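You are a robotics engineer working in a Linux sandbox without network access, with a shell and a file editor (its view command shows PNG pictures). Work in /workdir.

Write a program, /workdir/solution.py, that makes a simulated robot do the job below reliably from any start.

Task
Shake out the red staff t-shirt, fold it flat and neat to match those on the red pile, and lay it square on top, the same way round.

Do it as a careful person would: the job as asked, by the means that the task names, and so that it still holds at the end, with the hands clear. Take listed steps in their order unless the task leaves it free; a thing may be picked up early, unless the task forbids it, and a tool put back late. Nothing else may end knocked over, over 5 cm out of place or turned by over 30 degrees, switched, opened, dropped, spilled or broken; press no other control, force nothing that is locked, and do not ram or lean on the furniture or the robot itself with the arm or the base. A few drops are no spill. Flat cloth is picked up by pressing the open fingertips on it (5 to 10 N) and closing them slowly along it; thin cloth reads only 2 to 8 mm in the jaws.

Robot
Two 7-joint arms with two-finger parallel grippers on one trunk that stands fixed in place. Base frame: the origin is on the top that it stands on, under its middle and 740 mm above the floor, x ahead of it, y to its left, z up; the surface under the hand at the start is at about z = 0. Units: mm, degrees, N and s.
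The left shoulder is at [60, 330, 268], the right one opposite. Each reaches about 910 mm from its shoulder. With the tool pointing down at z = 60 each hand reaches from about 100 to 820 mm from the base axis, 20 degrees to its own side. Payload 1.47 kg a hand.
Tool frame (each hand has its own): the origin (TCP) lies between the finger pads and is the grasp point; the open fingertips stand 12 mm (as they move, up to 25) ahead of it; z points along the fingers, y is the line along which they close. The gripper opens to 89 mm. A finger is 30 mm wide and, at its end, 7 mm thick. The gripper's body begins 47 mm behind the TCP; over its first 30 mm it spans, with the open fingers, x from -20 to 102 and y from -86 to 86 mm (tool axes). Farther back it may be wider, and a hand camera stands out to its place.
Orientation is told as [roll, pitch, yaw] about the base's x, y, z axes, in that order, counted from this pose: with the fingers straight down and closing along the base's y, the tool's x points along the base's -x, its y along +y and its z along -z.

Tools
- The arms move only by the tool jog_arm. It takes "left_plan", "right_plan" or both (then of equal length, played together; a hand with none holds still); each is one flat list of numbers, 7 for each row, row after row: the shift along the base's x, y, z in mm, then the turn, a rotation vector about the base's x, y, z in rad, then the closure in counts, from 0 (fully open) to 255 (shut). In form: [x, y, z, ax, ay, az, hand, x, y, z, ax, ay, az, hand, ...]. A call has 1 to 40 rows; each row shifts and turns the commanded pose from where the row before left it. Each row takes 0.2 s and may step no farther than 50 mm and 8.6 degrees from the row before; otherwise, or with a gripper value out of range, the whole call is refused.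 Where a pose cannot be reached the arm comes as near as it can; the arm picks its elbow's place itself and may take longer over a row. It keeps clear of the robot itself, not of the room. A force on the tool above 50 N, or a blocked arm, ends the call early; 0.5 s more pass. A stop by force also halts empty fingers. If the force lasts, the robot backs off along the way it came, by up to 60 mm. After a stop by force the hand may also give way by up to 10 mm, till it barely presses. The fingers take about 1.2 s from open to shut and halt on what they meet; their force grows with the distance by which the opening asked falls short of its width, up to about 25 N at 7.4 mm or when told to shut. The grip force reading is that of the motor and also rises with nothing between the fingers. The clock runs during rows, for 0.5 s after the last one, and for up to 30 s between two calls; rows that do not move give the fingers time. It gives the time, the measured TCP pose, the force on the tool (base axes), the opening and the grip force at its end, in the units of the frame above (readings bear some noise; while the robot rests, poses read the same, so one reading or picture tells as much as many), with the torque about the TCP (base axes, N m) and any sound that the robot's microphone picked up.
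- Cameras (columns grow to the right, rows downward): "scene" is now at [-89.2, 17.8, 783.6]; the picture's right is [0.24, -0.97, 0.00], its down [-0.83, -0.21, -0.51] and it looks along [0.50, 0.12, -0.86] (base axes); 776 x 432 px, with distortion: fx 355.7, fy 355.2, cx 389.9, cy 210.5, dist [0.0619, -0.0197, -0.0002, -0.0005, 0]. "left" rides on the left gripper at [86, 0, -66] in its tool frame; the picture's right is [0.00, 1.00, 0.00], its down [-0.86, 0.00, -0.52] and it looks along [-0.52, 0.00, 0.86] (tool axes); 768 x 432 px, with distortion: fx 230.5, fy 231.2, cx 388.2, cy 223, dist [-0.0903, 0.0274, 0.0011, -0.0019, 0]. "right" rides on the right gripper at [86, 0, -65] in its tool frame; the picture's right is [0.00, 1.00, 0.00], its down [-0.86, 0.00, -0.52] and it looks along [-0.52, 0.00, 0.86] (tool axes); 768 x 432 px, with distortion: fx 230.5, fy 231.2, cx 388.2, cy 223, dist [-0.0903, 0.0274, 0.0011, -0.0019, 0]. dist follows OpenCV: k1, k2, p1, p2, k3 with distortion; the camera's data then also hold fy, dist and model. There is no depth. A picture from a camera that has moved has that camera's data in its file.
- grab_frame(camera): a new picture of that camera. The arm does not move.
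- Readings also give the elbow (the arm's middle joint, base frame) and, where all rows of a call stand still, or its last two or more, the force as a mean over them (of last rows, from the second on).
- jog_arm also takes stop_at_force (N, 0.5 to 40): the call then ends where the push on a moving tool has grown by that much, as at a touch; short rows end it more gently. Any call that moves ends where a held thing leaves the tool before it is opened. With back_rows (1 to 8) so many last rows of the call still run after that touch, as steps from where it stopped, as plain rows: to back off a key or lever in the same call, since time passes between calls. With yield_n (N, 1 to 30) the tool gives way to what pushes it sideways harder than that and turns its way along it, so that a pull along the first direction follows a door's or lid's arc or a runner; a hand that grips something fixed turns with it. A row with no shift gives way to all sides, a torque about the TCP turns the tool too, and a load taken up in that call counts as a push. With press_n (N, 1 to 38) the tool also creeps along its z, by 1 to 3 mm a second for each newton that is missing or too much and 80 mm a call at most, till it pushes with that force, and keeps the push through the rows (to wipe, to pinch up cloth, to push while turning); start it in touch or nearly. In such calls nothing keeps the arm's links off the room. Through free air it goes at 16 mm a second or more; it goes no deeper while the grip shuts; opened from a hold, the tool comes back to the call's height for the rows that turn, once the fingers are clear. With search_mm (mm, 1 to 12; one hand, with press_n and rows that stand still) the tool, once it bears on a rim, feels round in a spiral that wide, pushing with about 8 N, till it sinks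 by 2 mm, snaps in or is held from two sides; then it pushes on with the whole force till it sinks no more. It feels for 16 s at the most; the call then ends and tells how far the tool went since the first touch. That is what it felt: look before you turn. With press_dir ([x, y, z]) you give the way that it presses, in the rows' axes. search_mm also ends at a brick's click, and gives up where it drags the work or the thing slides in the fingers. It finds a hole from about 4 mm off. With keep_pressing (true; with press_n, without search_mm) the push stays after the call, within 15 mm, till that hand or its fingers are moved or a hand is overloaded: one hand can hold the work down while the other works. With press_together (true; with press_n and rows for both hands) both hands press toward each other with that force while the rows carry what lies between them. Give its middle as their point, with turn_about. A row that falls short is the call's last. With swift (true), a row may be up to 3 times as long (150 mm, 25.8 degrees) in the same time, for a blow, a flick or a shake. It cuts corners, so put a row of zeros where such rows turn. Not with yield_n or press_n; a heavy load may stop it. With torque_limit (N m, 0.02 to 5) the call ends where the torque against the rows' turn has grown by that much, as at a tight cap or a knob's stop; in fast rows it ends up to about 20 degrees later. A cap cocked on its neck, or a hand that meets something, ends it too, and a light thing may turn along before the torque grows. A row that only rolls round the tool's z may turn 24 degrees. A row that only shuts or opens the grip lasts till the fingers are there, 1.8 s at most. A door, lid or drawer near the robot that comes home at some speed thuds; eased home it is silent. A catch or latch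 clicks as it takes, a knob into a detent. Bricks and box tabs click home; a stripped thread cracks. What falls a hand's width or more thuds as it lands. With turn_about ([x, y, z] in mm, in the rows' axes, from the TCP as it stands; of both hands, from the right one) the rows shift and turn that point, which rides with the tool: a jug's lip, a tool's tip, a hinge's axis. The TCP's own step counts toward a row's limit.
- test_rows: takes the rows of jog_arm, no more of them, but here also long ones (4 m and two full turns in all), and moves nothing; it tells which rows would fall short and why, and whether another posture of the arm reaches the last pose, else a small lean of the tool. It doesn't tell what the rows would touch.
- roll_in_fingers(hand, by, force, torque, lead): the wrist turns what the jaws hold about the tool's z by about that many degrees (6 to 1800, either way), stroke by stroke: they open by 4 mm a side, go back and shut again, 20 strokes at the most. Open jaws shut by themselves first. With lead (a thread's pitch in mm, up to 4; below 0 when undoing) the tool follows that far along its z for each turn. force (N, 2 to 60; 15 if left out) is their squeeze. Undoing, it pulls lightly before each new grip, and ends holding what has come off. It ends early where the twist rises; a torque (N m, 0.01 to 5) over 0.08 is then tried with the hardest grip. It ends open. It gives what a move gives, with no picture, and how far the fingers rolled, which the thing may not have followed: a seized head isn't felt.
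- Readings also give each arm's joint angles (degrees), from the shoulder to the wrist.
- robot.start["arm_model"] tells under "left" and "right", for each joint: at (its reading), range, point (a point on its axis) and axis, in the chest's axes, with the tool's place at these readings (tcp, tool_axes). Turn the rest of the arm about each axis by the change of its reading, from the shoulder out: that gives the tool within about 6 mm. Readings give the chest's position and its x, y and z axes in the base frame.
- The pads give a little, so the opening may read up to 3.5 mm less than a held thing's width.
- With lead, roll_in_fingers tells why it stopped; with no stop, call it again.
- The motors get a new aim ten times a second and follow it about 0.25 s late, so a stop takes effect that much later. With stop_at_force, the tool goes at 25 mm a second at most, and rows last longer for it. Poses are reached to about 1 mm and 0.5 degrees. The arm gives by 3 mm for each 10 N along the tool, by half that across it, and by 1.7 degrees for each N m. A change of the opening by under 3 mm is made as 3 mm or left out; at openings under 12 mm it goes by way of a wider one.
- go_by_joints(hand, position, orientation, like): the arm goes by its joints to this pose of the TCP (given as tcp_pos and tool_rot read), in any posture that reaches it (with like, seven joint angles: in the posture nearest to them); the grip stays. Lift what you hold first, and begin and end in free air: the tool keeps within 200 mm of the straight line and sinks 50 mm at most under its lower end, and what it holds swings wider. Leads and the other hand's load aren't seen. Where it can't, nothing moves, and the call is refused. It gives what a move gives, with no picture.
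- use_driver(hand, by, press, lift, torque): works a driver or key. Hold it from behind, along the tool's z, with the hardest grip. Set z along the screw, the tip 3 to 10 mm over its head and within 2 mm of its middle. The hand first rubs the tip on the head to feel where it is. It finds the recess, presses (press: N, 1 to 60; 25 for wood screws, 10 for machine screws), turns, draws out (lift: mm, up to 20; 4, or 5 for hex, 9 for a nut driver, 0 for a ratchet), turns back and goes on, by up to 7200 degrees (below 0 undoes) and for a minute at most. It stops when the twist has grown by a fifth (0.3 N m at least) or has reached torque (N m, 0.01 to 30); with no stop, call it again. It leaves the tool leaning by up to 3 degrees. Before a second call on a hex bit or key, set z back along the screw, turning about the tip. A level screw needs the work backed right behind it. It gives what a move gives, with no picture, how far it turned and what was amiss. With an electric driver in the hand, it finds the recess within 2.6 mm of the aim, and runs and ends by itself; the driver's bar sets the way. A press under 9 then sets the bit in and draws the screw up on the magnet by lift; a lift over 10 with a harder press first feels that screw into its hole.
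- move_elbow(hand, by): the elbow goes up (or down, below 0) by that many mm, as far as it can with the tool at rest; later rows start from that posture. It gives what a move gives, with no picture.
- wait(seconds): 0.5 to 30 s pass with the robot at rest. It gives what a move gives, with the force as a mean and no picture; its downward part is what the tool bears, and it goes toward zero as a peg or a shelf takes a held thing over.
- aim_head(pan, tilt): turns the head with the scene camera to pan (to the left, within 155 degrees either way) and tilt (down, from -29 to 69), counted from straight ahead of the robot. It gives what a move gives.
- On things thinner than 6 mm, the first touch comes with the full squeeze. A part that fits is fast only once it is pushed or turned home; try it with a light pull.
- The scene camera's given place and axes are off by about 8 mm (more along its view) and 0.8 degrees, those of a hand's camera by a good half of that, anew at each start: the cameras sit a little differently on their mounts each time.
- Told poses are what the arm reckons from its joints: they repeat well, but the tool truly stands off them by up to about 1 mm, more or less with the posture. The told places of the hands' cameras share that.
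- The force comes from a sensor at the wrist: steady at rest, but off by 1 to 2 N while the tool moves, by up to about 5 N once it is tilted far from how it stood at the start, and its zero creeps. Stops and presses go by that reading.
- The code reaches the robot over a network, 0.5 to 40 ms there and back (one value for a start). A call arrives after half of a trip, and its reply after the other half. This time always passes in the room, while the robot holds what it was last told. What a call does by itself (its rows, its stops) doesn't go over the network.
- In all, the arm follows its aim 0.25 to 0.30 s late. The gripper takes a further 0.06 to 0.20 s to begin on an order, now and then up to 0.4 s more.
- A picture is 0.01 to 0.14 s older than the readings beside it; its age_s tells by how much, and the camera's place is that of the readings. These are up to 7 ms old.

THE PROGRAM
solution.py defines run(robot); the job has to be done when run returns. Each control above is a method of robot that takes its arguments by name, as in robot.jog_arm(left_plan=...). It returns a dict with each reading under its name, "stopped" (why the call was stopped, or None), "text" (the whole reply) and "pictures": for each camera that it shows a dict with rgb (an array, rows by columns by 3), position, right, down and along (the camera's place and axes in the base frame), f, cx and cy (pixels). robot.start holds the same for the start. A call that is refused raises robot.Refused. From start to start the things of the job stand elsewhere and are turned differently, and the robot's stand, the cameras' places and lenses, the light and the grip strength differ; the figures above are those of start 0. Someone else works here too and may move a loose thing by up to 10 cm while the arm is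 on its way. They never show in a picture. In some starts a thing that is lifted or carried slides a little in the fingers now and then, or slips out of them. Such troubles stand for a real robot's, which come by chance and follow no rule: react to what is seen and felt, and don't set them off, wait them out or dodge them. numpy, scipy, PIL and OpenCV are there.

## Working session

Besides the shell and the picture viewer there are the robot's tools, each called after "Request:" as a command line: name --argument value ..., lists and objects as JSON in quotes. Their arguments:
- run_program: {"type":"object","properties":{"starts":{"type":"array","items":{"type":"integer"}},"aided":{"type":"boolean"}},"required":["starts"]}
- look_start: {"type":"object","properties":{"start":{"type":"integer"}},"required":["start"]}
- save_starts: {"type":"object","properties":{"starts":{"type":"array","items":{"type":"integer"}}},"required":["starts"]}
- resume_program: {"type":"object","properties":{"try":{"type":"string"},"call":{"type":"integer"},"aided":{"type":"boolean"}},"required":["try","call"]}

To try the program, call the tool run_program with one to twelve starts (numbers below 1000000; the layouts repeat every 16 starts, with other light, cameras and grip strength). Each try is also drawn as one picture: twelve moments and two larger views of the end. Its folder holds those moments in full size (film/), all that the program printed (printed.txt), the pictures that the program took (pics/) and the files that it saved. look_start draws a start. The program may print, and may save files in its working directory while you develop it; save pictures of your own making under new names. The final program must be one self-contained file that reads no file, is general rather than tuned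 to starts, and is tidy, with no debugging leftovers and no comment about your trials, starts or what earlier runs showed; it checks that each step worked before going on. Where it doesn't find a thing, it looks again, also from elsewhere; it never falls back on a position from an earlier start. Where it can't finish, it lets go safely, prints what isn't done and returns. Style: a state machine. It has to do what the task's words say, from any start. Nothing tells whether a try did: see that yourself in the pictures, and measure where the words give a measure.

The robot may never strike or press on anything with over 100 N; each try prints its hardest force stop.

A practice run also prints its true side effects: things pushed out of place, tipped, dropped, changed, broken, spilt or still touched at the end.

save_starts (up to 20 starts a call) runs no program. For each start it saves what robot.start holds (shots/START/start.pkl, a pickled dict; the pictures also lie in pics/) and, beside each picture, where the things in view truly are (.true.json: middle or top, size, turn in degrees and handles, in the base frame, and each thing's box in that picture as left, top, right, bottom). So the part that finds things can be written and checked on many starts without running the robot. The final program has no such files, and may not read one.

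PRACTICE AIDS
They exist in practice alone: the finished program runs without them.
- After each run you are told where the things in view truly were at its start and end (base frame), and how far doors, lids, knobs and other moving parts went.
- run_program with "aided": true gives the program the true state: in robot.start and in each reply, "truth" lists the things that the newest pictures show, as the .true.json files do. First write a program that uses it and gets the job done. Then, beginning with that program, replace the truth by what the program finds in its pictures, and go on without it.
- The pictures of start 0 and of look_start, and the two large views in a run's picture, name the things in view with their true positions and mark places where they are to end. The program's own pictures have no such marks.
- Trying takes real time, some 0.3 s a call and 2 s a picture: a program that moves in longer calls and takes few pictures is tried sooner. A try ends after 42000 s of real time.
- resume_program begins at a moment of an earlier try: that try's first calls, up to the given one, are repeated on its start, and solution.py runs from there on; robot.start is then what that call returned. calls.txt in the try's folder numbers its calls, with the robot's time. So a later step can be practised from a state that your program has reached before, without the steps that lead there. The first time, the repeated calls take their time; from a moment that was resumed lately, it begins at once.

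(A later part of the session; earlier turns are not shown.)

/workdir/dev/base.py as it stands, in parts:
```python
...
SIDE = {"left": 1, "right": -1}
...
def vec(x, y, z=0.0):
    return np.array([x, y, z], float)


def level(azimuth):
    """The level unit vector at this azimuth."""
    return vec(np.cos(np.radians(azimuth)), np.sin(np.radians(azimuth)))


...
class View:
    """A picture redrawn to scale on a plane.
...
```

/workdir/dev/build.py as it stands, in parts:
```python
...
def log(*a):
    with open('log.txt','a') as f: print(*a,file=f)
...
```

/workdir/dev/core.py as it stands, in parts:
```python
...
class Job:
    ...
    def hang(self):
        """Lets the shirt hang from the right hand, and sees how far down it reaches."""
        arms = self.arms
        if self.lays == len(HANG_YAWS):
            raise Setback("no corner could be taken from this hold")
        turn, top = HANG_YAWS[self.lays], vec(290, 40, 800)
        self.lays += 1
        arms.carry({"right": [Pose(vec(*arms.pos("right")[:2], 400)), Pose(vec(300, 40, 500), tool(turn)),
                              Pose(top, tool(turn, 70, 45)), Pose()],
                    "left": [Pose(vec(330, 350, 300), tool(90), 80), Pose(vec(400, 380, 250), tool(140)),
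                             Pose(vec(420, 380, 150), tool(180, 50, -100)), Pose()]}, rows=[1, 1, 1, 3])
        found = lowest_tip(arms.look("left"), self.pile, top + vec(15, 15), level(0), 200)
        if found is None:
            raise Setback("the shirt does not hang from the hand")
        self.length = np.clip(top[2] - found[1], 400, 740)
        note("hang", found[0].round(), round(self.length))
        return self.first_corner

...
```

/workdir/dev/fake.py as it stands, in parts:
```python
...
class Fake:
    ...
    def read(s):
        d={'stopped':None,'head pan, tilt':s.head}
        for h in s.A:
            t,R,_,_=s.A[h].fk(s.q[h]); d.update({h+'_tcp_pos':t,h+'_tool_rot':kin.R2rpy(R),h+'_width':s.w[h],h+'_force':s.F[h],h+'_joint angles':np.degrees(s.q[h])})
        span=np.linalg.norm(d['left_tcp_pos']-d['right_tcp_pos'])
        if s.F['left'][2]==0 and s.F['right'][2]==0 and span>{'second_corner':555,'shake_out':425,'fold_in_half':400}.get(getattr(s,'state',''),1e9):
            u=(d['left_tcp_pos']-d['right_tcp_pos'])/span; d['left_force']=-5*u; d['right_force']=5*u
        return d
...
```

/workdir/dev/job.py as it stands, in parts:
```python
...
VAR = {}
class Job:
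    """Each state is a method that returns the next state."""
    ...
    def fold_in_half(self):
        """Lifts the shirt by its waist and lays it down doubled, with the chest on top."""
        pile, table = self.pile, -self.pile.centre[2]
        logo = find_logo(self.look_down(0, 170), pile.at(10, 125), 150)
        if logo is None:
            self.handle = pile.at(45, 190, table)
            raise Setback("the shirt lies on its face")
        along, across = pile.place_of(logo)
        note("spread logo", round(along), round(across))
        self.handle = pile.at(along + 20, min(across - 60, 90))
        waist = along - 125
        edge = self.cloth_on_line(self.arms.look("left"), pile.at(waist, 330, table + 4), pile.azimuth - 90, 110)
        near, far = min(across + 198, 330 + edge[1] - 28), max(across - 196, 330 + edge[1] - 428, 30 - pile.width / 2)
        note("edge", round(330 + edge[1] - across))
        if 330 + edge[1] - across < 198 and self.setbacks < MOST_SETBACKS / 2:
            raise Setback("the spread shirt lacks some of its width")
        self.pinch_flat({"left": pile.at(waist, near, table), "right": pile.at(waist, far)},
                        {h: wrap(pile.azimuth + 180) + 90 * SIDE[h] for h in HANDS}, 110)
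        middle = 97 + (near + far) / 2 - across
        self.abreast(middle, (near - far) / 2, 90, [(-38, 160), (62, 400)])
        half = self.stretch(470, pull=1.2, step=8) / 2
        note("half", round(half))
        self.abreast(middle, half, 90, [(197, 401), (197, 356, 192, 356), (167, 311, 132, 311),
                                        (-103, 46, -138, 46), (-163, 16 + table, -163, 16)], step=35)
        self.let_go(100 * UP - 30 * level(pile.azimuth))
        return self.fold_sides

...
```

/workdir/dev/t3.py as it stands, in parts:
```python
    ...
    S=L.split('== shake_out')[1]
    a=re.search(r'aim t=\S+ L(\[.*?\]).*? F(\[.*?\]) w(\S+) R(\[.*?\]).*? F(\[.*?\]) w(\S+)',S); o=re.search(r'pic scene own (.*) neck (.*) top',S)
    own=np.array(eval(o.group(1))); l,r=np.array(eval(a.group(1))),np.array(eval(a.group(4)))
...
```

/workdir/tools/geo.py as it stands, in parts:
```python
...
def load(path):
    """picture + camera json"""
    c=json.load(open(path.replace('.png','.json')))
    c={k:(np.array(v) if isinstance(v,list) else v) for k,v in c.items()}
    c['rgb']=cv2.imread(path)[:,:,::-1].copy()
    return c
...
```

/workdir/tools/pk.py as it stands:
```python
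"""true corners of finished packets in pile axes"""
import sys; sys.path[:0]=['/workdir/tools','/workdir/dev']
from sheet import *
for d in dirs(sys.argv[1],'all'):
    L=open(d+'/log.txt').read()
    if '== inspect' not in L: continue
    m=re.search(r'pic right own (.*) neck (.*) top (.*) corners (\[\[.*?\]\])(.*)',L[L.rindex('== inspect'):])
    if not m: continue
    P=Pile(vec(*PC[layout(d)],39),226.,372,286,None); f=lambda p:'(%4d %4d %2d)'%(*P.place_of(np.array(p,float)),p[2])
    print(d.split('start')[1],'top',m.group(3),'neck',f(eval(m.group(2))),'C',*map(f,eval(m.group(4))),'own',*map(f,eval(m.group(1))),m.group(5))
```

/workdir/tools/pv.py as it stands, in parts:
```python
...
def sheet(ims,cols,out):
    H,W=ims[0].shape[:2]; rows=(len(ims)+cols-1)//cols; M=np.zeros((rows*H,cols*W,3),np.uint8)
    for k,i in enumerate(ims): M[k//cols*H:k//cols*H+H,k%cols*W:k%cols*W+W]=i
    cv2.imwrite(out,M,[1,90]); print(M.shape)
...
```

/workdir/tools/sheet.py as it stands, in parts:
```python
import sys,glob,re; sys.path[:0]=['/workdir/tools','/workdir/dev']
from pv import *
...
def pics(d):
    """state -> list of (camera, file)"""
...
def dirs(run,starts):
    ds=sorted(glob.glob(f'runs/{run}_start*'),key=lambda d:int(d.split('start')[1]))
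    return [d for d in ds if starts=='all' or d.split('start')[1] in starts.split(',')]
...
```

View /workdir/runs/041_start254/film.png

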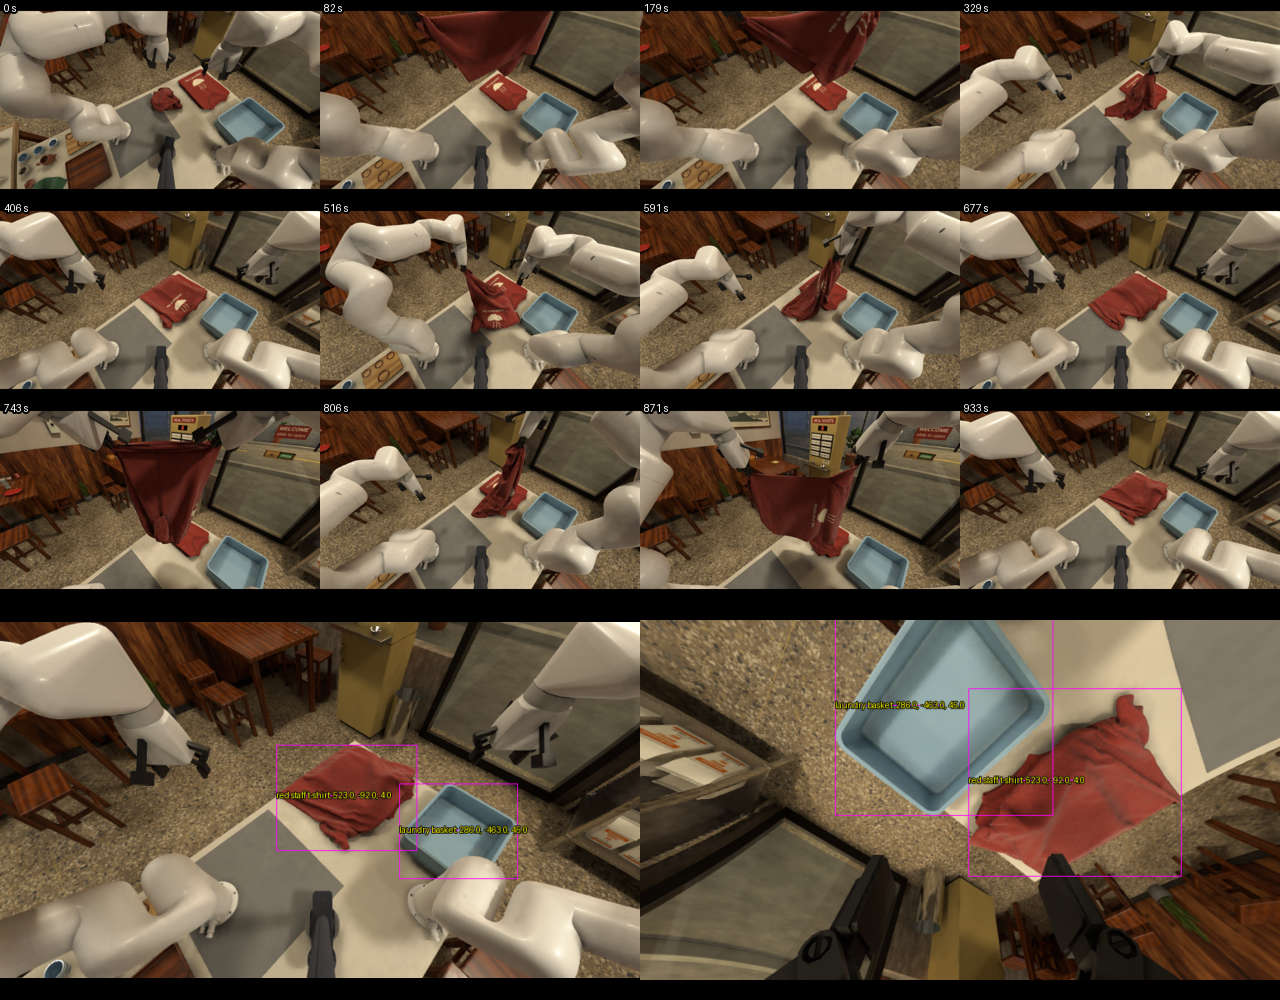

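View /workdir/runs/041_start252/film.png

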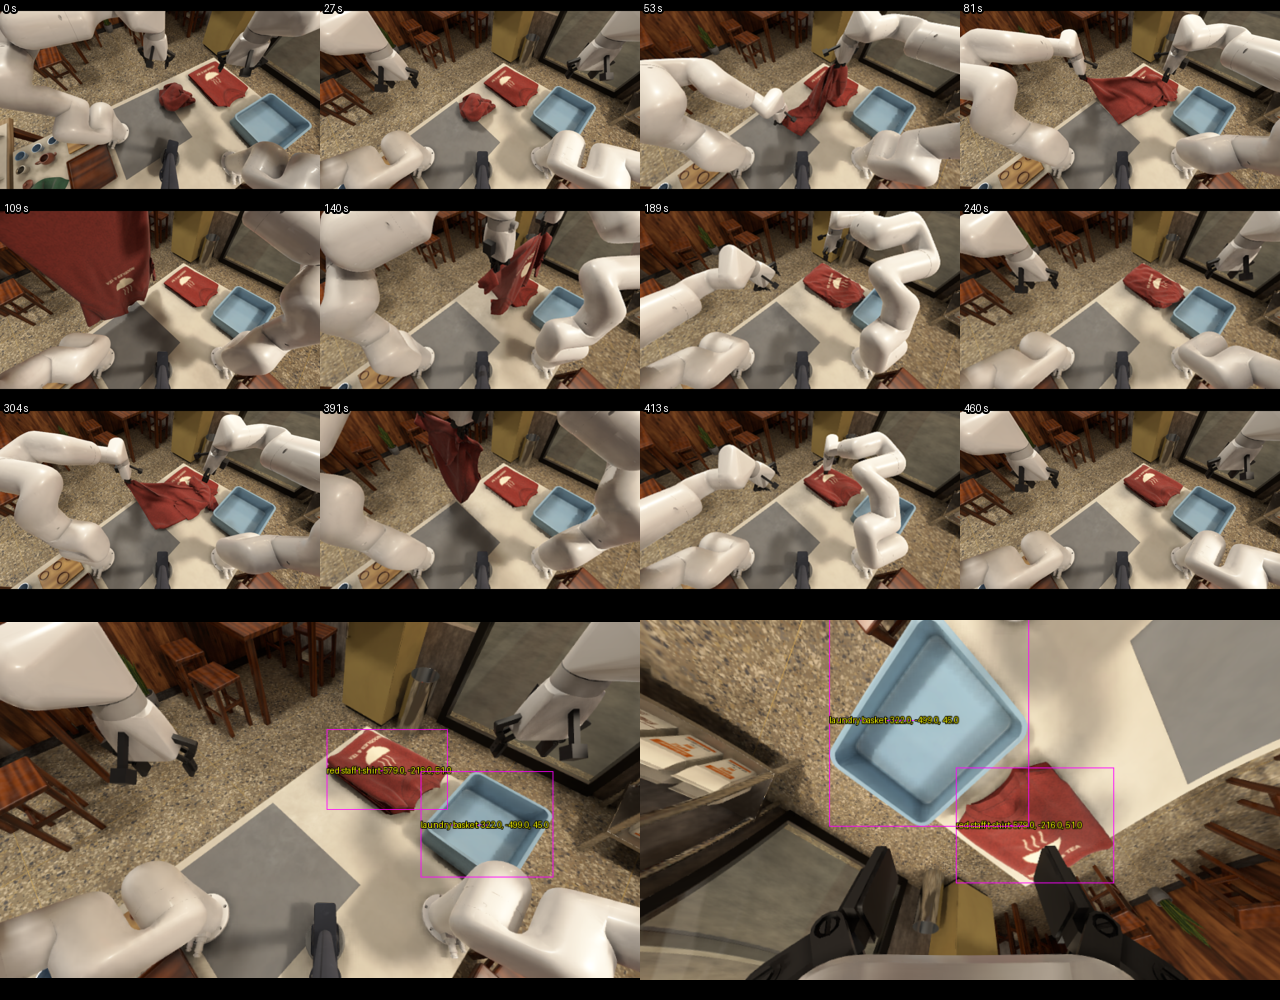

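```bash
cd /workdir && cp solution.py final_v8.py && python - <<'E'
def sub(path,old,new,n=1):
    s=open(path).read(); assert s.count(old)==n,(old,s.count(old)); open(path,'w').write(s.replace(old,new))
sub('dev/job.py','330 + edge[1] - across < 198 and','330 + edge[1] - across < VAR.get("edge", 198) and')
open('dev/e6.py','w').write('''# one pass, gates only logged
class E(Job):
    def inspect(s):
        try: Job.inspect(s)
        except Setback as e: log('gate',e); print(e)
def setup(n):
    VAR.update(most=1,edge=0); return E
''')
E
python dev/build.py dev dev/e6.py
```

```text
(no output)
```

Request:
run_program --starts '[250,252,254,257,265,266,268,270,273,274,284,289]' --aided true

```text
start 250: the program ran to its end; ended at 230 s after 138 calls; force stops 0; side effects: none; picture: runs/042_start250/film.png
truly, at the start (base frame, mm): red staff t-shirt middle [352.0, 38.0, 46.0], its own corners (two of the hem, then the upper outer ends) [[388.0, -63.0, 2.0], [379.0, -27.0, 1.0], [447.0, -5.0, 30.0], [436.0, -14.0, 4.0]], the middle of its top edge [328.0, 96.0, 79.0], 12% lying open; folded staff t-shirt middle [503.0, -229.0, 29.0], turned 136.0 degrees; folded staff t-shirt middle [502.0, -236.0, 9.0], turned 134.0 degrees; laundry basket middle [251.0, -499.0, 45.0], turned 135.0 degrees
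truly, at the end (base frame, mm): red staff t-shirt middle [509.0, -222.0, 51.0], its own corners (two of the hem, then the upper outer ends) [[442.0, -319.0, 41.0], [377.0, -252.0, 45.0], [485.0, -299.0, 52.0], [444.0, -262.0, 40.0]], the middle of its top edge [387.0, -361.0, 41.0], 29% lying open; laundry basket middle [251.0, -499.0, 45.0], turned 135.0 degrees; folded staff t-shirt middle [503.0, -229.0, 29.0], turned 136.0 degrees
The shirt lies folded on the pile.

start 252: the program ran to its end; ended at 232 s after 137 calls; force stops 0; side effects: none; picture: runs/042_start252/film.png
truly, at the start (base frame, mm): red staff t-shirt middle [375.0, 44.0, 46.0], its own corners (two of the hem, then the upper outer ends) [[430.0, -48.0, 2.0], [415.0, -14.0, 1.0], [477.0, 21.0, 30.0], [469.0, 9.0, 4.0]], the middle of its top edge [341.0, 95.0, 80.0], 12% lying open; folded staff t-shirt middle [574.0, -229.0, 29.0], turned 136.0 degrees; folded staff t-shirt middle [573.0, -236.0, 9.0], turned 134.0 degrees
truly, at the end (base frame, mm): red staff t-shirt middle [579.0, -218.0, 50.0], its own corners (two of the hem, then the upper outer ends) [[524.0, -331.0, 45.0], [465.0, -261.0, 48.0], [544.0, -292.0, 48.0], [495.0, -229.0, 40.0]], the middle of its top edge [443.0, -347.0, 41.0], 30% lying open; laundry basket middle [322.0, -499.0, 45.0], turned 135.0 degrees
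The shirt lies folded on the pile.

start 254: the program ran to its end; ended at 242 s after 138 calls; force stops 0; side effects: none; picture: runs/042_start254/film.png
truly, at the start (base frame, mm): red staff t-shirt middle [348.0, 88.0, 46.0], its own corners (two of the hem, then the upper outer ends) [[379.0, -15.0, 2.0], [372.0, 21.0, 1.0], [441.0, 41.0, 30.0], [430.0, 32.0, 4.0]], the middle of its top edge [327.0, 146.0, 81.0], 12% lying open; folded staff t-shirt middle [538.0, -194.0, 29.0], turned 136.0 degrees; folded staff t-shirt middle [537.0, -201.0, 9.0], turned 134.0 degrees
truly, at the end (base frame, mm): red staff t-shirt middle [538.0, -189.0, 50.0], its own corners (two of the hem, then the upper outer ends) [[484.0, -319.0, 45.0], [430.0, -236.0, 54.0], [510.0, -257.0, 45.0], [448.0, -213.0, 40.0]], the middle of its top edge [401.0, -312.0, 41.0], 30% lying open; laundry basket middle [286.0, -463.0, 45.0], turned 135.0 degrees
The shirt lies folded on the pile.

start 257: the program ran to its end; ended at 244 s after 135 calls; force stops 0; side effects: none; picture: runs/042_start257/film.png
truly, at the start (base frame, mm): red staff t-shirt middle [433.0, 37.0, 46.0], its own corners (two of the hem, then the upper outer ends) [[473.0, -62.0, 2.0], [463.0, -27.0, 1.0], [530.0, -2.0, 30.0], [519.0, -12.0, 4.0]], the middle of its top edge [406.0, 93.0, 79.0], 12% lying open; folded staff t-shirt middle [574.0, -229.0, 29.0], turned 136.0 degrees; folded staff t-shirt middle [573.0, -236.0, 9.0], turned 134.0 degrees
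truly, at the end (base frame, mm): red staff t-shirt middle [581.0, -217.0, 51.0], its own corners (two of the hem, then the upper outer ends) [[506.0, -308.0, 49.0], [436.0, -247.0, 48.0], [554.0, -290.0, 51.0], [497.0, -247.0, 40.0]], the middle of its top edge [453.0, -332.0, 41.0], 30% lying open; laundry basket middle [322.0, -499.0, 45.0], turned 135.0 degrees
The shirt lies folded on the pile.

start 265: the program ran to its end; ended at 241 s after 135 calls; force stops 0; side effects: none; picture: runs/042_start265/film.png
truly, at the start (base frame, mm): red staff t-shirt middle [287.0, 7.0, 46.0], its own corners (two of the hem, then the upper outer ends) [[311.0, -97.0, 2.0], [307.0, -61.0, 1.0], [377.0, -46.0, 30.0], [365.0, -55.0, 4.0]], the middle of its top edge [270.0, 67.0, 80.0], 12% lying open; folded staff t-shirt middle [467.0, -265.0, 29.0], turned 136.0 degrees; folded staff t-shirt middle [467.0, -272.0, 9.0], turned 134.0 degrees; laundry basket middle [216.0, -534.0, 45.0], turned 135.0 degrees
truly, at the end (base frame, mm): red staff t-shirt middle [474.0, -260.0, 49.0], its own corners (two of the hem, then the upper outer ends) [[431.0, -395.0, 42.0], [374.0, -309.0, 47.0], [437.0, -346.0, 48.0], [412.0, -271.0, 41.0]], the middle of its top edge [339.0, -389.0, 41.0], 30% lying open; laundry basket middle [216.0, -534.0, 45.0], turned 135.0 degrees; folded staff t-shirt middle [468.0, -265.0, 29.0], turned 136.0 degrees; folded staff t-shirt middle [467.0, -272.0, 9.0], turned 134.0 degrees
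The shirt lies folded on the pile.

start 266: the program ran to its end; ended at 234 s after 140 calls; force stops 0; side effects: none; picture: runs/042_start266/film.png
truly, at the start (base frame, mm): red staff t-shirt middle [352.0, 38.0, 46.0], its own corners (two of the hem, then the upper outer ends) [[388.0, -63.0, 2.0], [379.0, -27.0, 1.0], [447.0, -5.0, 30.0], [436.0, -14.0, 4.0]], the middle of its top edge [328.0, 96.0, 79.0], 12% lying open; folded staff t-shirt middle [503.0, -229.0, 29.0], turned 136.0 degrees; folded staff t-shirt middle [502.0, -236.0, 9.0], turned 134.0 degrees; laundry basket middle [251.0, -499.0, 45.0], turned 135.0 degrees
truly, at the end (base frame, mm): red staff t-shirt middle [509.0, -216.0, 50.0], its own corners (two of the hem, then the upper outer ends) [[437.0, -314.0, 51.0], [380.0, -263.0, 44.0], [486.0, -299.0, 55.0], [452.0, -246.0, 40.0]], the middle of its top edge [396.0, -363.0, 41.0], 29% lying open; laundry basket middle [251.0, -499.0, 45.0], turned 135.0 degrees; folded staff t-shirt middle [503.0, -229.0, 29.0], turned 136.0 degrees
The shirt lies folded on the pile.

start 268: the program ran to its end; ended at 237 s after 140 calls; force stops 0; side effects: none; picture: runs/042_start268/film.png
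truly, at the start (base frame, mm): red staff t-shirt middle [375.0, 44.0, 46.0], its own corners (two of the hem, then the upper outer ends) [[430.0, -48.0, 2.0], [415.0, -14.0, 1.0], [477.0, 21.0, 30.0], [469.0, 9.0, 4.0]], the middle of its top edge [341.0, 95.0, 80.0], 12% lying open; folded staff t-shirt middle [574.0, -229.0, 29.0], turned 136.0 degrees; folded staff t-shirt middle [573.0, -236.0, 9.0], turned 134.0 degrees
truly, at the end (base frame, mm): red staff t-shirt middle [581.0, -212.0, 51.0], its own corners (two of the hem, then the upper outer ends) [[513.0, -298.0, 50.0], [457.0, -238.0, 50.0], [547.0, -300.0, 53.0], [519.0, -237.0, 40.0]], the middle of its top edge [471.0, -356.0, 41.0], 28% lying open; laundry basket middle [322.0, -499.0, 45.0], turned 135.0 degrees
The shirt lies folded on the pile.

start 270: the program ran to its end; ended at 240 s after 139 calls; force stops 0; side effects: none; picture: runs/042_start270/film.png
truly, at the start (base frame, mm): red staff t-shirt middle [348.0, 88.0, 46.0], its own corners (two of the hem, then the upper outer ends) [[379.0, -15.0, 2.0], [372.0, 21.0, 1.0], [441.0, 41.0, 30.0], [430.0, 32.0, 4.0]], the middle of its top edge [327.0, 146.0, 81.0], 12% lying open; folded staff t-shirt middle [538.0, -194.0, 29.0], turned 136.0 degrees; folded staff t-shirt middle [537.0, -201.0, 9.0], turned 134.0 degrees
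truly, at the end (base frame, mm): red staff t-shirt middle [545.0, -185.0, 50.0], its own corners (two of the hem, then the upper outer ends) [[483.0, -295.0, 43.0], [429.0, -206.0, 45.0], [504.0, -269.0, 48.0], [469.0, -195.0, 40.0]], the middle of its top edge [427.0, -331.0, 41.0], 30% lying open; laundry basket middle [286.0, -463.0, 45.0], turned 135.0 degrees
The shirt lies folded on the pile.

start 273: the program ran to its end; ended at 292 s after 157 calls; force stops 0; side effects: none; picture: runs/042_start273/film.png
truly, at the start (base frame, mm): red staff t-shirt middle [433.0, 37.0, 46.0], its own corners (two of the hem, then the upper outer ends) [[473.0, -62.0, 2.0], [463.0, -27.0, 1.0], [530.0, -2.0, 30.0], [519.0, -12.0, 4.0]], the middle of its top edge [406.0, 93.0, 79.0], 12% lying open; folded staff t-shirt middle [574.0, -229.0, 29.0], turned 136.0 degrees; folded staff t-shirt middle [573.0, -236.0, 9.0], turned 134.0 degrees; laundry basket middle [322.0, -499.0, 45.0], turned 135.0 degrees
truly, at the end (base frame, mm): red staff t-shirt middle [580.0, -223.0, 50.0], its own corners (two of the hem, then the upper outer ends) [[523.0, -348.0, 41.0], [457.0, -259.0, 53.0], [531.0, -294.0, 54.0], [524.0, -234.0, 40.0]], the middle of its top edge [452.0, -358.0, 41.0], 30% lying open; laundry basket middle [322.0, -499.0, 45.0], turned 135.0 degrees
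The shirt lies folded on the pile.

start 274: the program ran to its end; ended at 245 s after 144 calls; force stops 0; side effects: none; picture: runs/042_start274/film.png
truly, at the start (base frame, mm): red staff t-shirt middle [337.0, 6.0, 46.0], its own corners (two of the hem, then the upper outer ends) [[350.0, -101.0, 2.0], [349.0, -64.0, 1.0], [420.0, -58.0, 30.0], [408.0, -65.0, 4.0]], the middle of its top edge [327.0, 66.0, 80.0], 12% lying open; folded staff t-shirt middle [538.0, -265.0, 29.0], turned 136.0 degrees; folded staff t-shirt middle [537.0, -272.0, 9.0], turned 134.0 degrees
truly, at the end (base frame, mm): red staff t-shirt middle [544.0, -255.0, 50.0], its own corners (two of the hem, then the upper outer ends) [[502.0, -408.0, 41.0], [404.0, -299.0, 46.0], [527.0, -291.0, 44.0], [506.0, -276.0, 44.0]], the middle of its top edge [405.0, -357.0, 41.0], 30% lying open; laundry basket middle [286.0, -534.0, 45.0], turned 135.0 degrees; folded staff t-shirt middle [538.0, -264.0, 29.0], turned 136.0 degrees
the folded shirt has a corner that sticks out by 21 mm

start 284: the program ran to its end; ended at 238 s after 136 calls; force stops 0; side effects: none; picture: runs/042_start284/film.png
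truly, at the start (base frame, mm): red staff t-shirt middle [375.0, 44.0, 46.0], its own corners (two of the hem, then the upper outer ends) [[430.0, -48.0, 2.0], [415.0, -14.0, 1.0], [477.0, 21.0, 30.0], [469.0, 9.0, 4.0]], the middle of its top edge [341.0, 95.0, 80.0], 12% lying open; folded staff t-shirt middle [574.0, -229.0, 29.0], turned 136.0 degrees; folded staff t-shirt middle [573.0, -236.0, 9.0], turned 134.0 degrees; laundry basket middle [322.0, -499.0, 45.0], turned 135.0 degrees
truly, at the end (base frame, mm): red staff t-shirt middle [577.0, -224.0, 50.0], its own corners (two of the hem, then the upper outer ends) [[517.0, -339.0, 45.0], [445.0, -203.0, 58.0], [542.0, -287.0, 53.0], [499.0, -241.0, 40.0]], the middle of its top edge [449.0, -351.0, 41.0], 30% lying open; laundry basket middle [322.0, -499.0, 45.0], turned 135.0 degrees
The shirt lies folded on the pile.

start 289: the program ran to its end; ended at 252 s after 144 calls; force stops 0; side effects: none; picture: runs/042_start289/film.png
truly, at the start (base frame, mm): red staff t-shirt middle [433.0, 37.0, 46.0], its own corners (two of the hem, then the upper outer ends) [[473.0, -62.0, 2.0], [463.0, -27.0, 1.0], [530.0, -2.0, 30.0], [519.0, -12.0, 4.0]], the middle of its top edge [406.0, 94.0, 79.0], 12% lying open; folded staff t-shirt middle [574.0, -229.0, 29.0], turned 136.0 degrees; folded staff t-shirt middle [573.0, -236.0, 9.0], turned 134.0 degrees; laundry basket middle [322.0, -499.0, 45.0], turned 135.0 degrees
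truly, at the end (base frame, mm): red staff t-shirt middle [577.0, -221.0, 50.0], its own corners (two of the hem, then the upper outer ends) [[502.0, -310.0, 45.0], [415.0, -239.0, 49.0], [558.0, -281.0, 48.0], [496.0, -254.0, 40.0]], the middle of its top edge [439.0, -350.0, 41.0], 30% lying open; laundry basket middle [322.0, -499.0, 45.0], turned 135.0 degrees
The shirt lies folded on the pile.
```

```bash
cd /workdir; for d in runs/042_start*; do echo ${d#*start} $(grep -h "^open\|^edge\|^spread logo\|^setback\|^sheet\|^packet\|^half" $d/log.txt | tr '\n' ';' | cut -c1-330); done; python tools/pk.py 042 | cut -c1-100; python tools/sheet.py viz/c.png 6 60 0.8 230,200,10 042 all inspect:right:0; python tools/sheet.py viz/b.png 6 45 0.55 240,290,110 042 all fold_sides:right:0;  python tools/sheet.py viz/a.png 6 30 0.55 240,290,130 042 all fold_in_half:right:0
```

```text
250 open 436 1.0;spread logo 47 138;edge 231;half 217;sheet logo -67 96 ends -191 152 skew 9;packet [1. 6.] [11. 16.] [14, 0, 9] logo [22. -8.] collar [104. 3.] top [38];
252 open 446 1.0;spread logo 38 123;edge 232;half 219;sheet logo -56 101 ends -174 152 skew 5;packet [-0. 4.] [11. 9.] [8, 3, 14] logo [19. -3.] collar [97. 10.] top [32];
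254 open 456 1.0;spread logo 53 111;edge 241;half 212;sheet logo -64 100 ends -184 154 skew 8;packet [-0. 4.] [-1. 12.] [10, 1, 4] logo [25. -3.] collar [107. 9.] top [32];
257 open 406 1.0;spread logo 40 149;edge 203;half 208;sheet logo -65 96 ends -180 151 skew 10;packet [2. 7.] [12. 20.] [17, 9, 12] logo [19. -5.] collar [100. 16.] top [36];
265 open 406 1.0;spread logo 53 134;edge 232;half 225;sheet logo -62 102 ends -182 162 skew -8;packet [3. 0.] [ 3. 20.] [10, 2, 4] logo [21. 8.] collar [101. 2.] top [34];
266 open 446 1.0;spread logo 60 129;edge 232;half 217;sheet logo -56 97 ends -182 152 skew 6;packet [0. 5.] [9. 2.] [5, 10, 6] logo [20. -5.] collar [103. -6.] top [34];
268 open 456 1.0;spread logo 53 118;edge 236;half 213;sheet logo -58 102 ends -180 152 skew 5;packet [-2. 9.] [9. 6.] [12, 15, 4] logo [17. -6.] collar [101. -10.] top [34];
270 open 456 1.0;spread logo 37 137;edge 222;half 218;sheet logo -61 99 ends -182 152 skew 3;packet [3. 4.] [11. 13.] [10, 12, 4] logo [18. -6.] collar [100. -9.] top [40];
273 open 416 1.0;spread logo 32 114;edge 230;half 219;sheet logo -63 101 ends -184 154 skew -3;packet [3. 3.] [ 9. 17.] [12, 6, 8] logo [22. -1.] collar [100. -3.] top [36];
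274 open 426 1.0;spread logo 21 78;edge 249;half 216;sheet logo -71 97 ends -185 145 skew 8;packet [8. 0.] [ 4. 28.] [14, 10, 21] logo [21. 0.] collar [98. 17.] top [36];
284 open 416 1.0;spread logo 49 139;edge 234;half 214;sheet logo -64 102 ends -185 142 skew 15;packet [3. 3.] [ 2. 16.] [12, 0, 6] logo [21. -6.] collar [98. 7.] top [34];
289 open 446 1.0;spread logo 34 139;edge 223;half 214;sheet logo -62 99 ends -180 152 skew 11;packet [-0. 6.] [4. 9.] [11, 5, 9] logo [20. -6.] collar [101. 14.] top [34];
250 top 73.0 neck ( 175   -8 41) C (-172  137 61) ( 148  147 45) ( 165 -147 47) (-182 -108 65) own (
252 top 75.0 neck ( 175   12 41) C (-179  139 57) ( 143  142 71) ( 166 -135 38) (-166 -129 57) own (
254 top 69.0 neck ( 180   16 41) C (-181  131 61) ( 162  147 48) ( 175 -136 51) (-166 -125 59) own (
257 top 74.0 neck ( 158   15 41) C (-177  134 51) ( 137  152 63) ( 157 -142 54) (-185 -104 63) own (
265 top 76.0 neck ( 178    5 41) C (-177  131 61) ( 167  143 45) ( 159 -148 47) (-175 -137 61) own (
266 top 70.0 neck ( 170  -16 41) C (-178  133 54) ( 153  139 51) ( 169 -134 52) (-186 -106 53) own (
268 top 72.0 neck ( 162  -14 41) C (-182  137 51) ( 150  138 43) ( 162 -130 52) (-186 -110 57) own (
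270 top 74.0 neck ( 175  -15 41) C (-165  137 61) ( 151  151 41) ( 159 -154 44) (-177 -117 54) own (
273 top 78.0 neck ( 177   -1 41) C (-178  129 59) ( 157  147 39) ( 165 -144 48) (-172 -129 64) own (
274 top 74.0 neck ( 158   31 41) C ( 149  139 57) ( 153 -136 51) (-142 -162 47) (-177  135 61) own (
284 top 74.0 neck ( 174    5 41) C (-172  134 55) ( 150  148 47) ( 172 -137 59) (-164 -138 57) own (
289 top 70.0 neck ( 180   13 41) C (-174  136 56) ( 155  149 58) ( 174 -141 45) (-176 -126 58) own (
(738, 1926, 3)
(530, 1920, 3)
(530, 1920, 3)
```

View /workdir/viz/c.png

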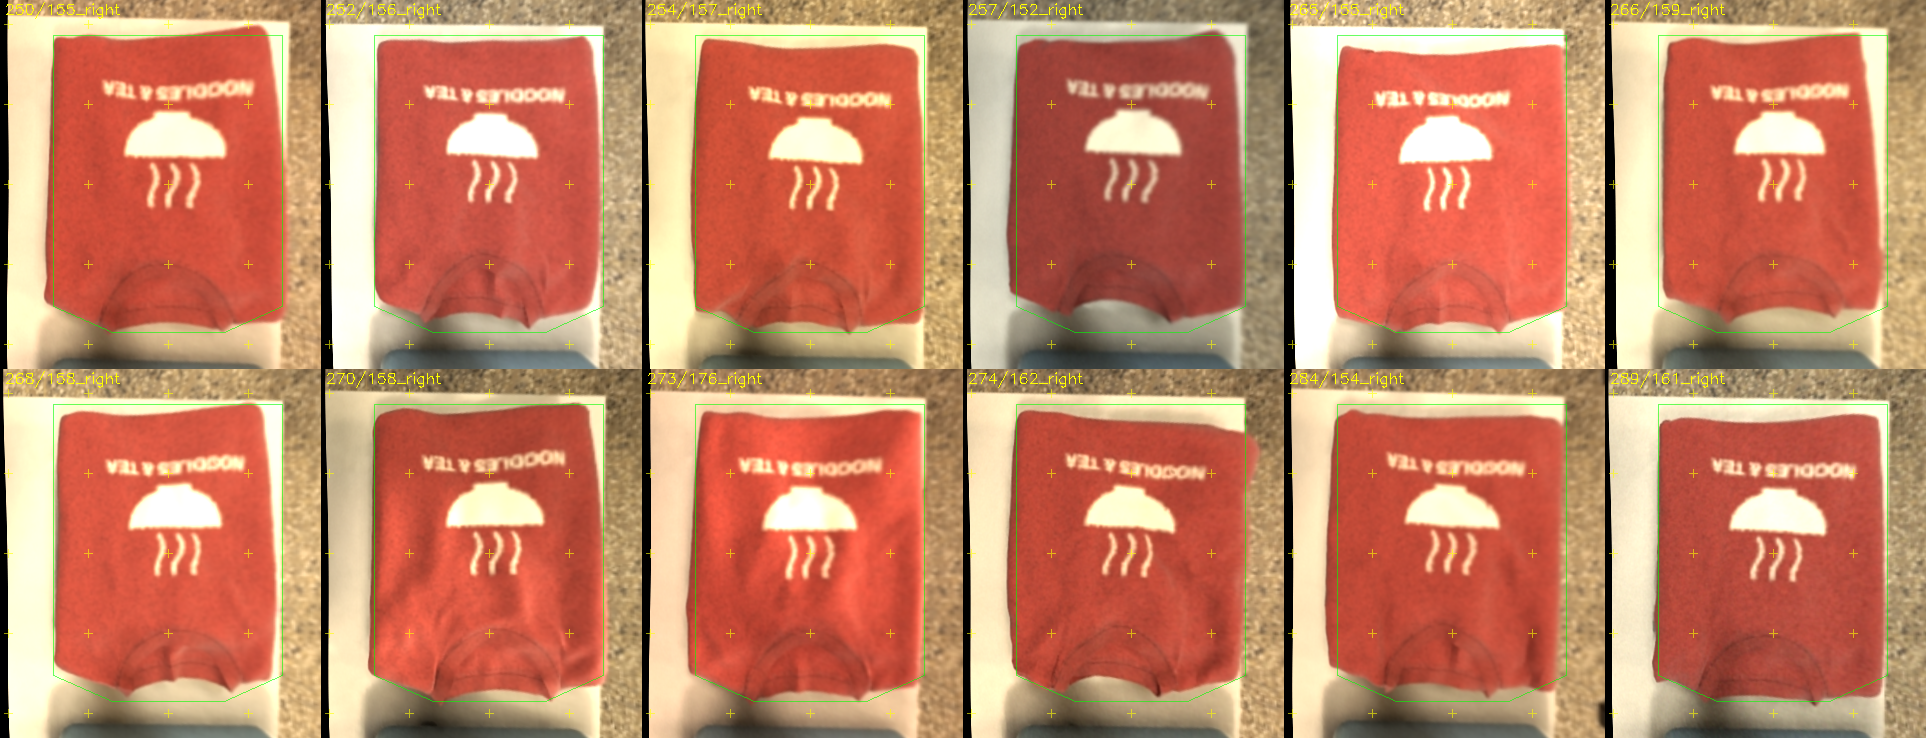

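View /workdir/viz/a.png

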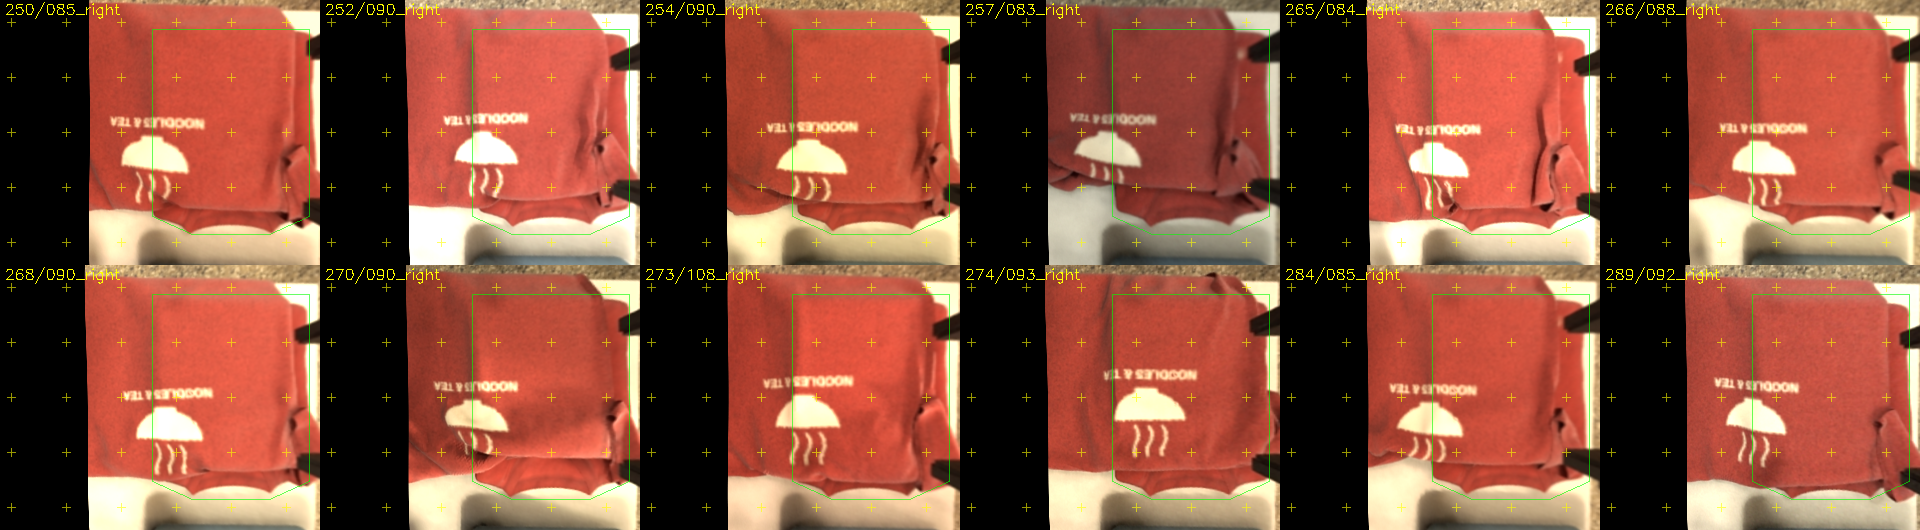

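```bash
cd /workdir && python tools/sheet.py viz/d.png 4 raw 1.0 170,0,610,432 042 all shake_out:scene:-1; for d in runs/042_start*; do echo ${d#*start} $(grep -h "^tip\|^hang\|^first\|^curtain\|^open" $d/log.txt | sed 's/array(\[[^]]*\]),//' | tr '\n' ';' | cut -c1-330) $(awk '/== spread/{f=1} f&&/^jog/{print; exit}' $d/log.txt | grep -o 'w[0-9.]*'); done
```

```text
(1296, 1760, 3)
250 hang [289. 55. 266.] 536;tip ( -66, 123);first width 4.4;curtain 526 ( 'depth', 400);tip ( -13, 112);open 436 1.0; w4.4 w3.2
252 hang [297. 55. 260.] 542;tip ( -69, 147);first width 4.8;curtain 552 ( 'depth', 347);tip ( -11, 107);open 446 1.0; w4.0 w4.0
254 hang [263. 55. 278.] 524;tip ( -67, 111);first width 3.8;curtain 534 ( 'depth', 369);tip ( -9, 111);open 456 1.0; w3.8 w3.8
257 hang [297. 55. 254.] 548;tip ( -56, 157);first width 4.7;curtain 518 ( 'depth', 338);tip ( -22, 102);open 406 1.0; w4.4 w3.6
265 hang [297. 55. 263.] 539;tip ( -60, 147);first width 3.6;curtain 529 ( 'depth', 338);tip ( -18, 113);open 406 1.0; w3.1 w4.0
266 hang [338. 55. 266.] 536;tip ( -61, 113);first width 3.5;curtain 546 ( 'depth', 372);tip ( -14, 100);open 446 1.0; w3.5 w3.9
268 hang [236. 55. 260.] 542;tip ( -55, 119);first width 3.5;curtain 572 ( 'depth', 362);tip ( -14, 102);open 456 1.0; w3.5 w4.0
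270 hang [327. 55. 278.] 524;tip ( -80, 116);first width 4.1;curtain 534 ( 'depth', 369);tip ( -9, 113);open 456 1.0; w3.5 w3.5
273 hang [332. 55. 260.] 542;tip ( -74, 90);hang [351. 55. 254.] 548;tip ( -79, 99);hang [256. 55. 230.] 572;tip ( -68, 92);first width 6.8;hang [327. 55. 239.] 563;tip ( -54, 151);first width 5.6;curtain 533 ( 'depth', 347);tip ( -15, 107);open 416 1.0; w4.8 w3.6
274 hang [311. 55. 260.] 542;tip ( -79, 71);hang [327. 55. 260.] 542;tip ( -70, 170);first width 3.1;curtain 552 ( 'depth', 309);tip ( -25, 165);open 426 1.0; w3.1 w4.7
284 hang [293. 55. 269.] 533;tip ( -65, 155);first width 3.6;curtain 523 ( 'depth', 373);tip ( -20, 104);open 416 1.0; w3.2 w3.6
289 hang [331. 55. 272.] 530;tip ( -80, 87);hang [340. 55. 266.] 536;tip ( -56, 113);first width 4.8;curtain 526 ( 'depth', 387);tip ( -14, 108);open 446 1.0; w4.8 w3.9
```

View /workdir/viz/d.png

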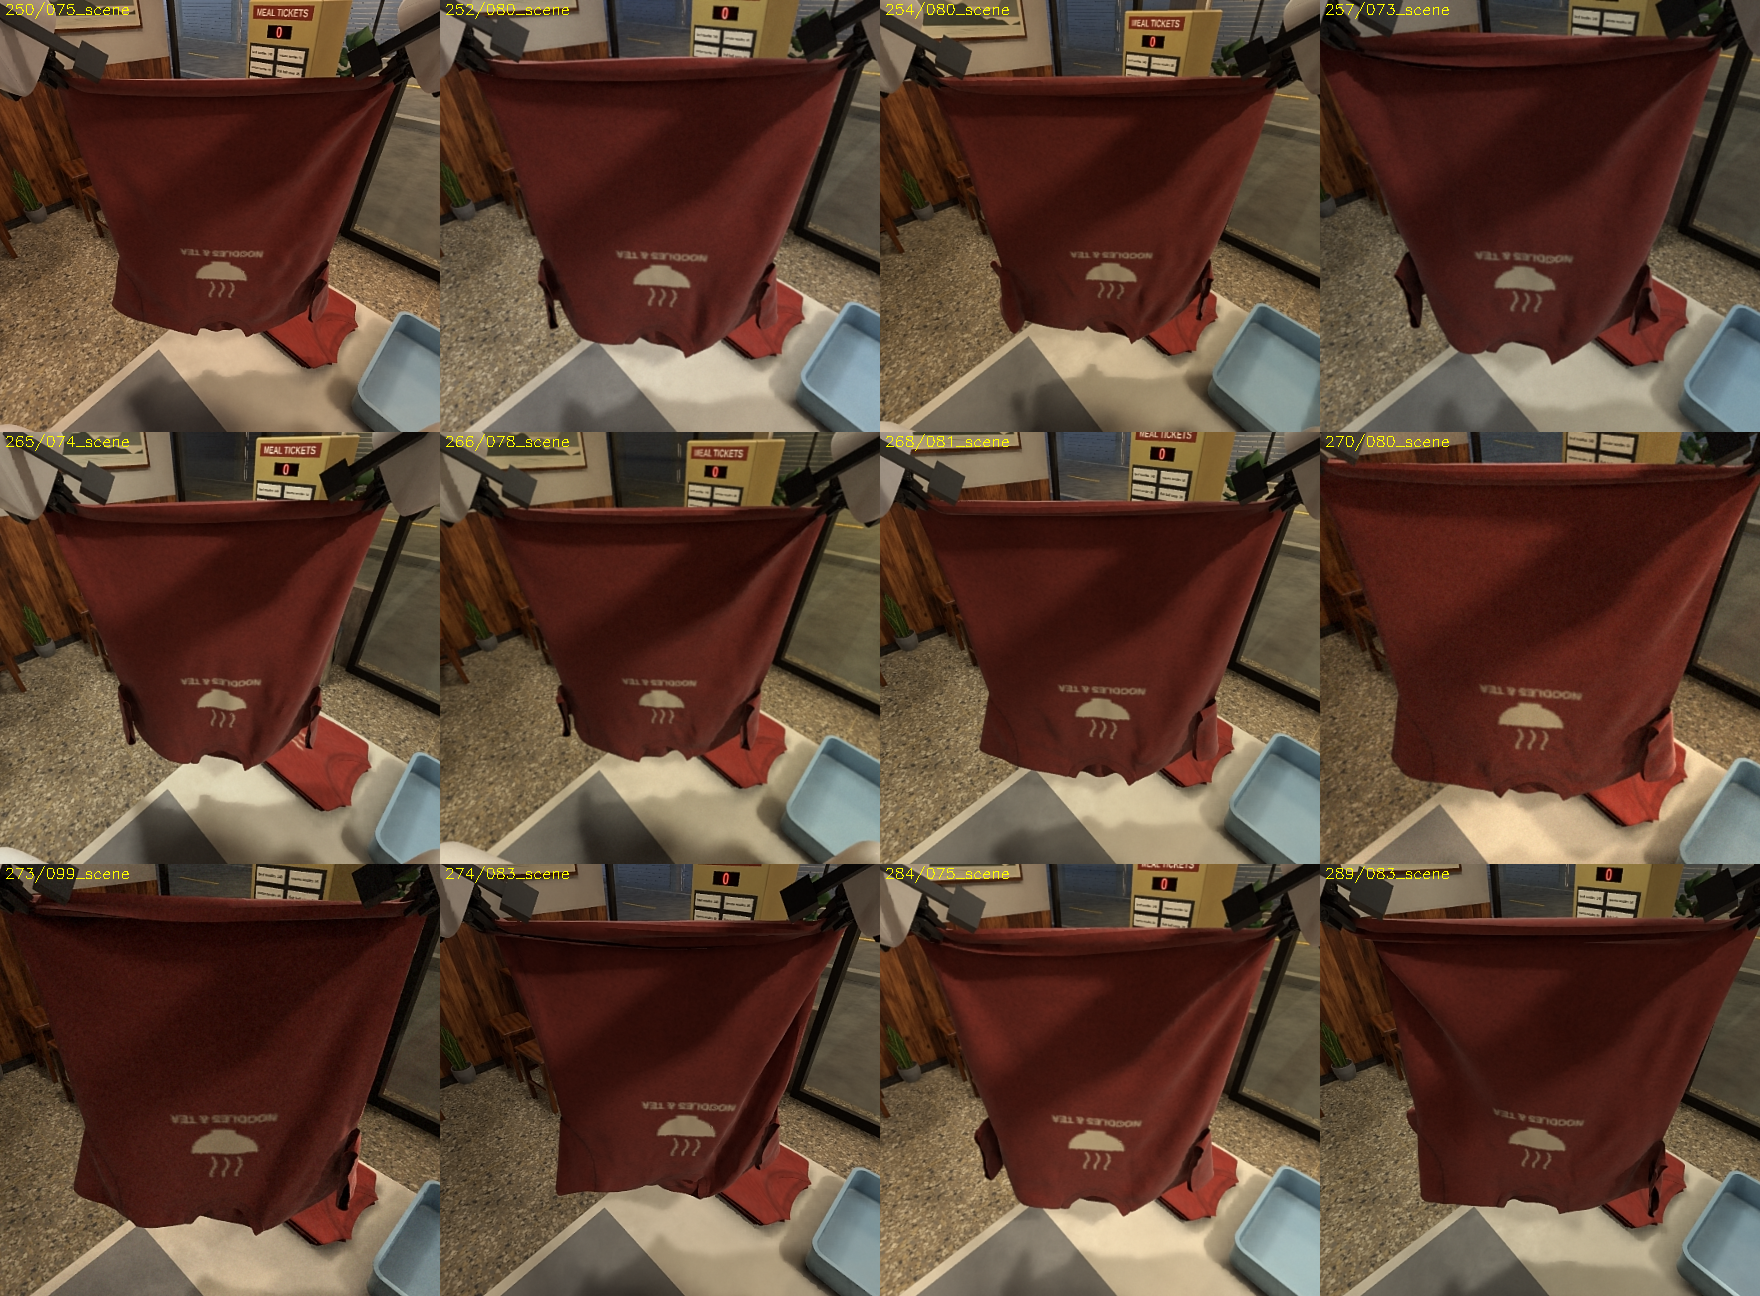

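```bash
cd /workdir && cat > dev/t17.py <<'E'
"""tip close-ups with the true corner (cyan), found tip (green), pinch spot (yellow)"""
import sys; sys.path[:0]=['/workdir/tools','/workdir/dev']
from sheet import *
out,run,state,cols=sys.argv[1:5]; hand='left' if state=='first_corner' else 'right'; ims=[]
for d in dirs(run,sys.argv[5] if len(sys.argv)>5 else 'all'):
    L=open(d+'/log.txt').read().splitlines(); 
    for st,c,f,l in pics(d):
        if st!=state or c!=hand: continue
        i=L.index(l.rstrip('\n')); t=L[i+1]
        if not t.startswith('tip (') : continue
        x,y,z,inw,ang=[float(v) for v in re.findall(r'-?\d+\.?\d*',t)]; p=vec(x,y,5)
        nxt=next((k for k in L[i+2:] if k.startswith(('open','== hang'))),'')
        az=132 if hand=='left' else 155
        v=View(load(f),p-40*level(az),-level(az),level(az-90),(90,110),0.7); im=np.clip((v.rgb-4)*1.6,0,255).astype(np.uint8)[:,:,::-1].copy()
        px=lambda q:(int((110+(q-v.origin)@v.aside)/0.7),int((90+(q-v.origin)@v.ahead)/0.7))
        cv2.circle(im,px(p),4,(0,255,0),1); hem=inw-55*SIDE[hand]; s=p+17*level(hem)+22*level(hem+90*SIDE[hand]); cv2.line(im,px(s-22*level(hem+90)),px(s+22*level(hem+90)),(0,255,255),1)
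        m=re.search(r'own (.*) neck',l)
        if m:
            for k,q in enumerate(eval(m.group(1))): cv2.drawMarker(im,px(np.array(q,float)),(255,255,0),0,9); cv2.putText(im,f'{k}:{q[2]}',px(np.array(q,float)),0,.4,(255,255,0),1)
        cv2.putText(im,f"{d.split('start')[1]} a{ang:.0f} {nxt[:9]}",(4,14),0,0.5,(0,255,255),1); ims.append(im)
sheet(ims,int(cols),out)
E
python dev/t17.py viz/a.png 042 first_corner 6;python dev/t17.py viz/b.png 042 second_corner 6
```

```text
(774, 1890, 3)
(516, 1890, 3)
```

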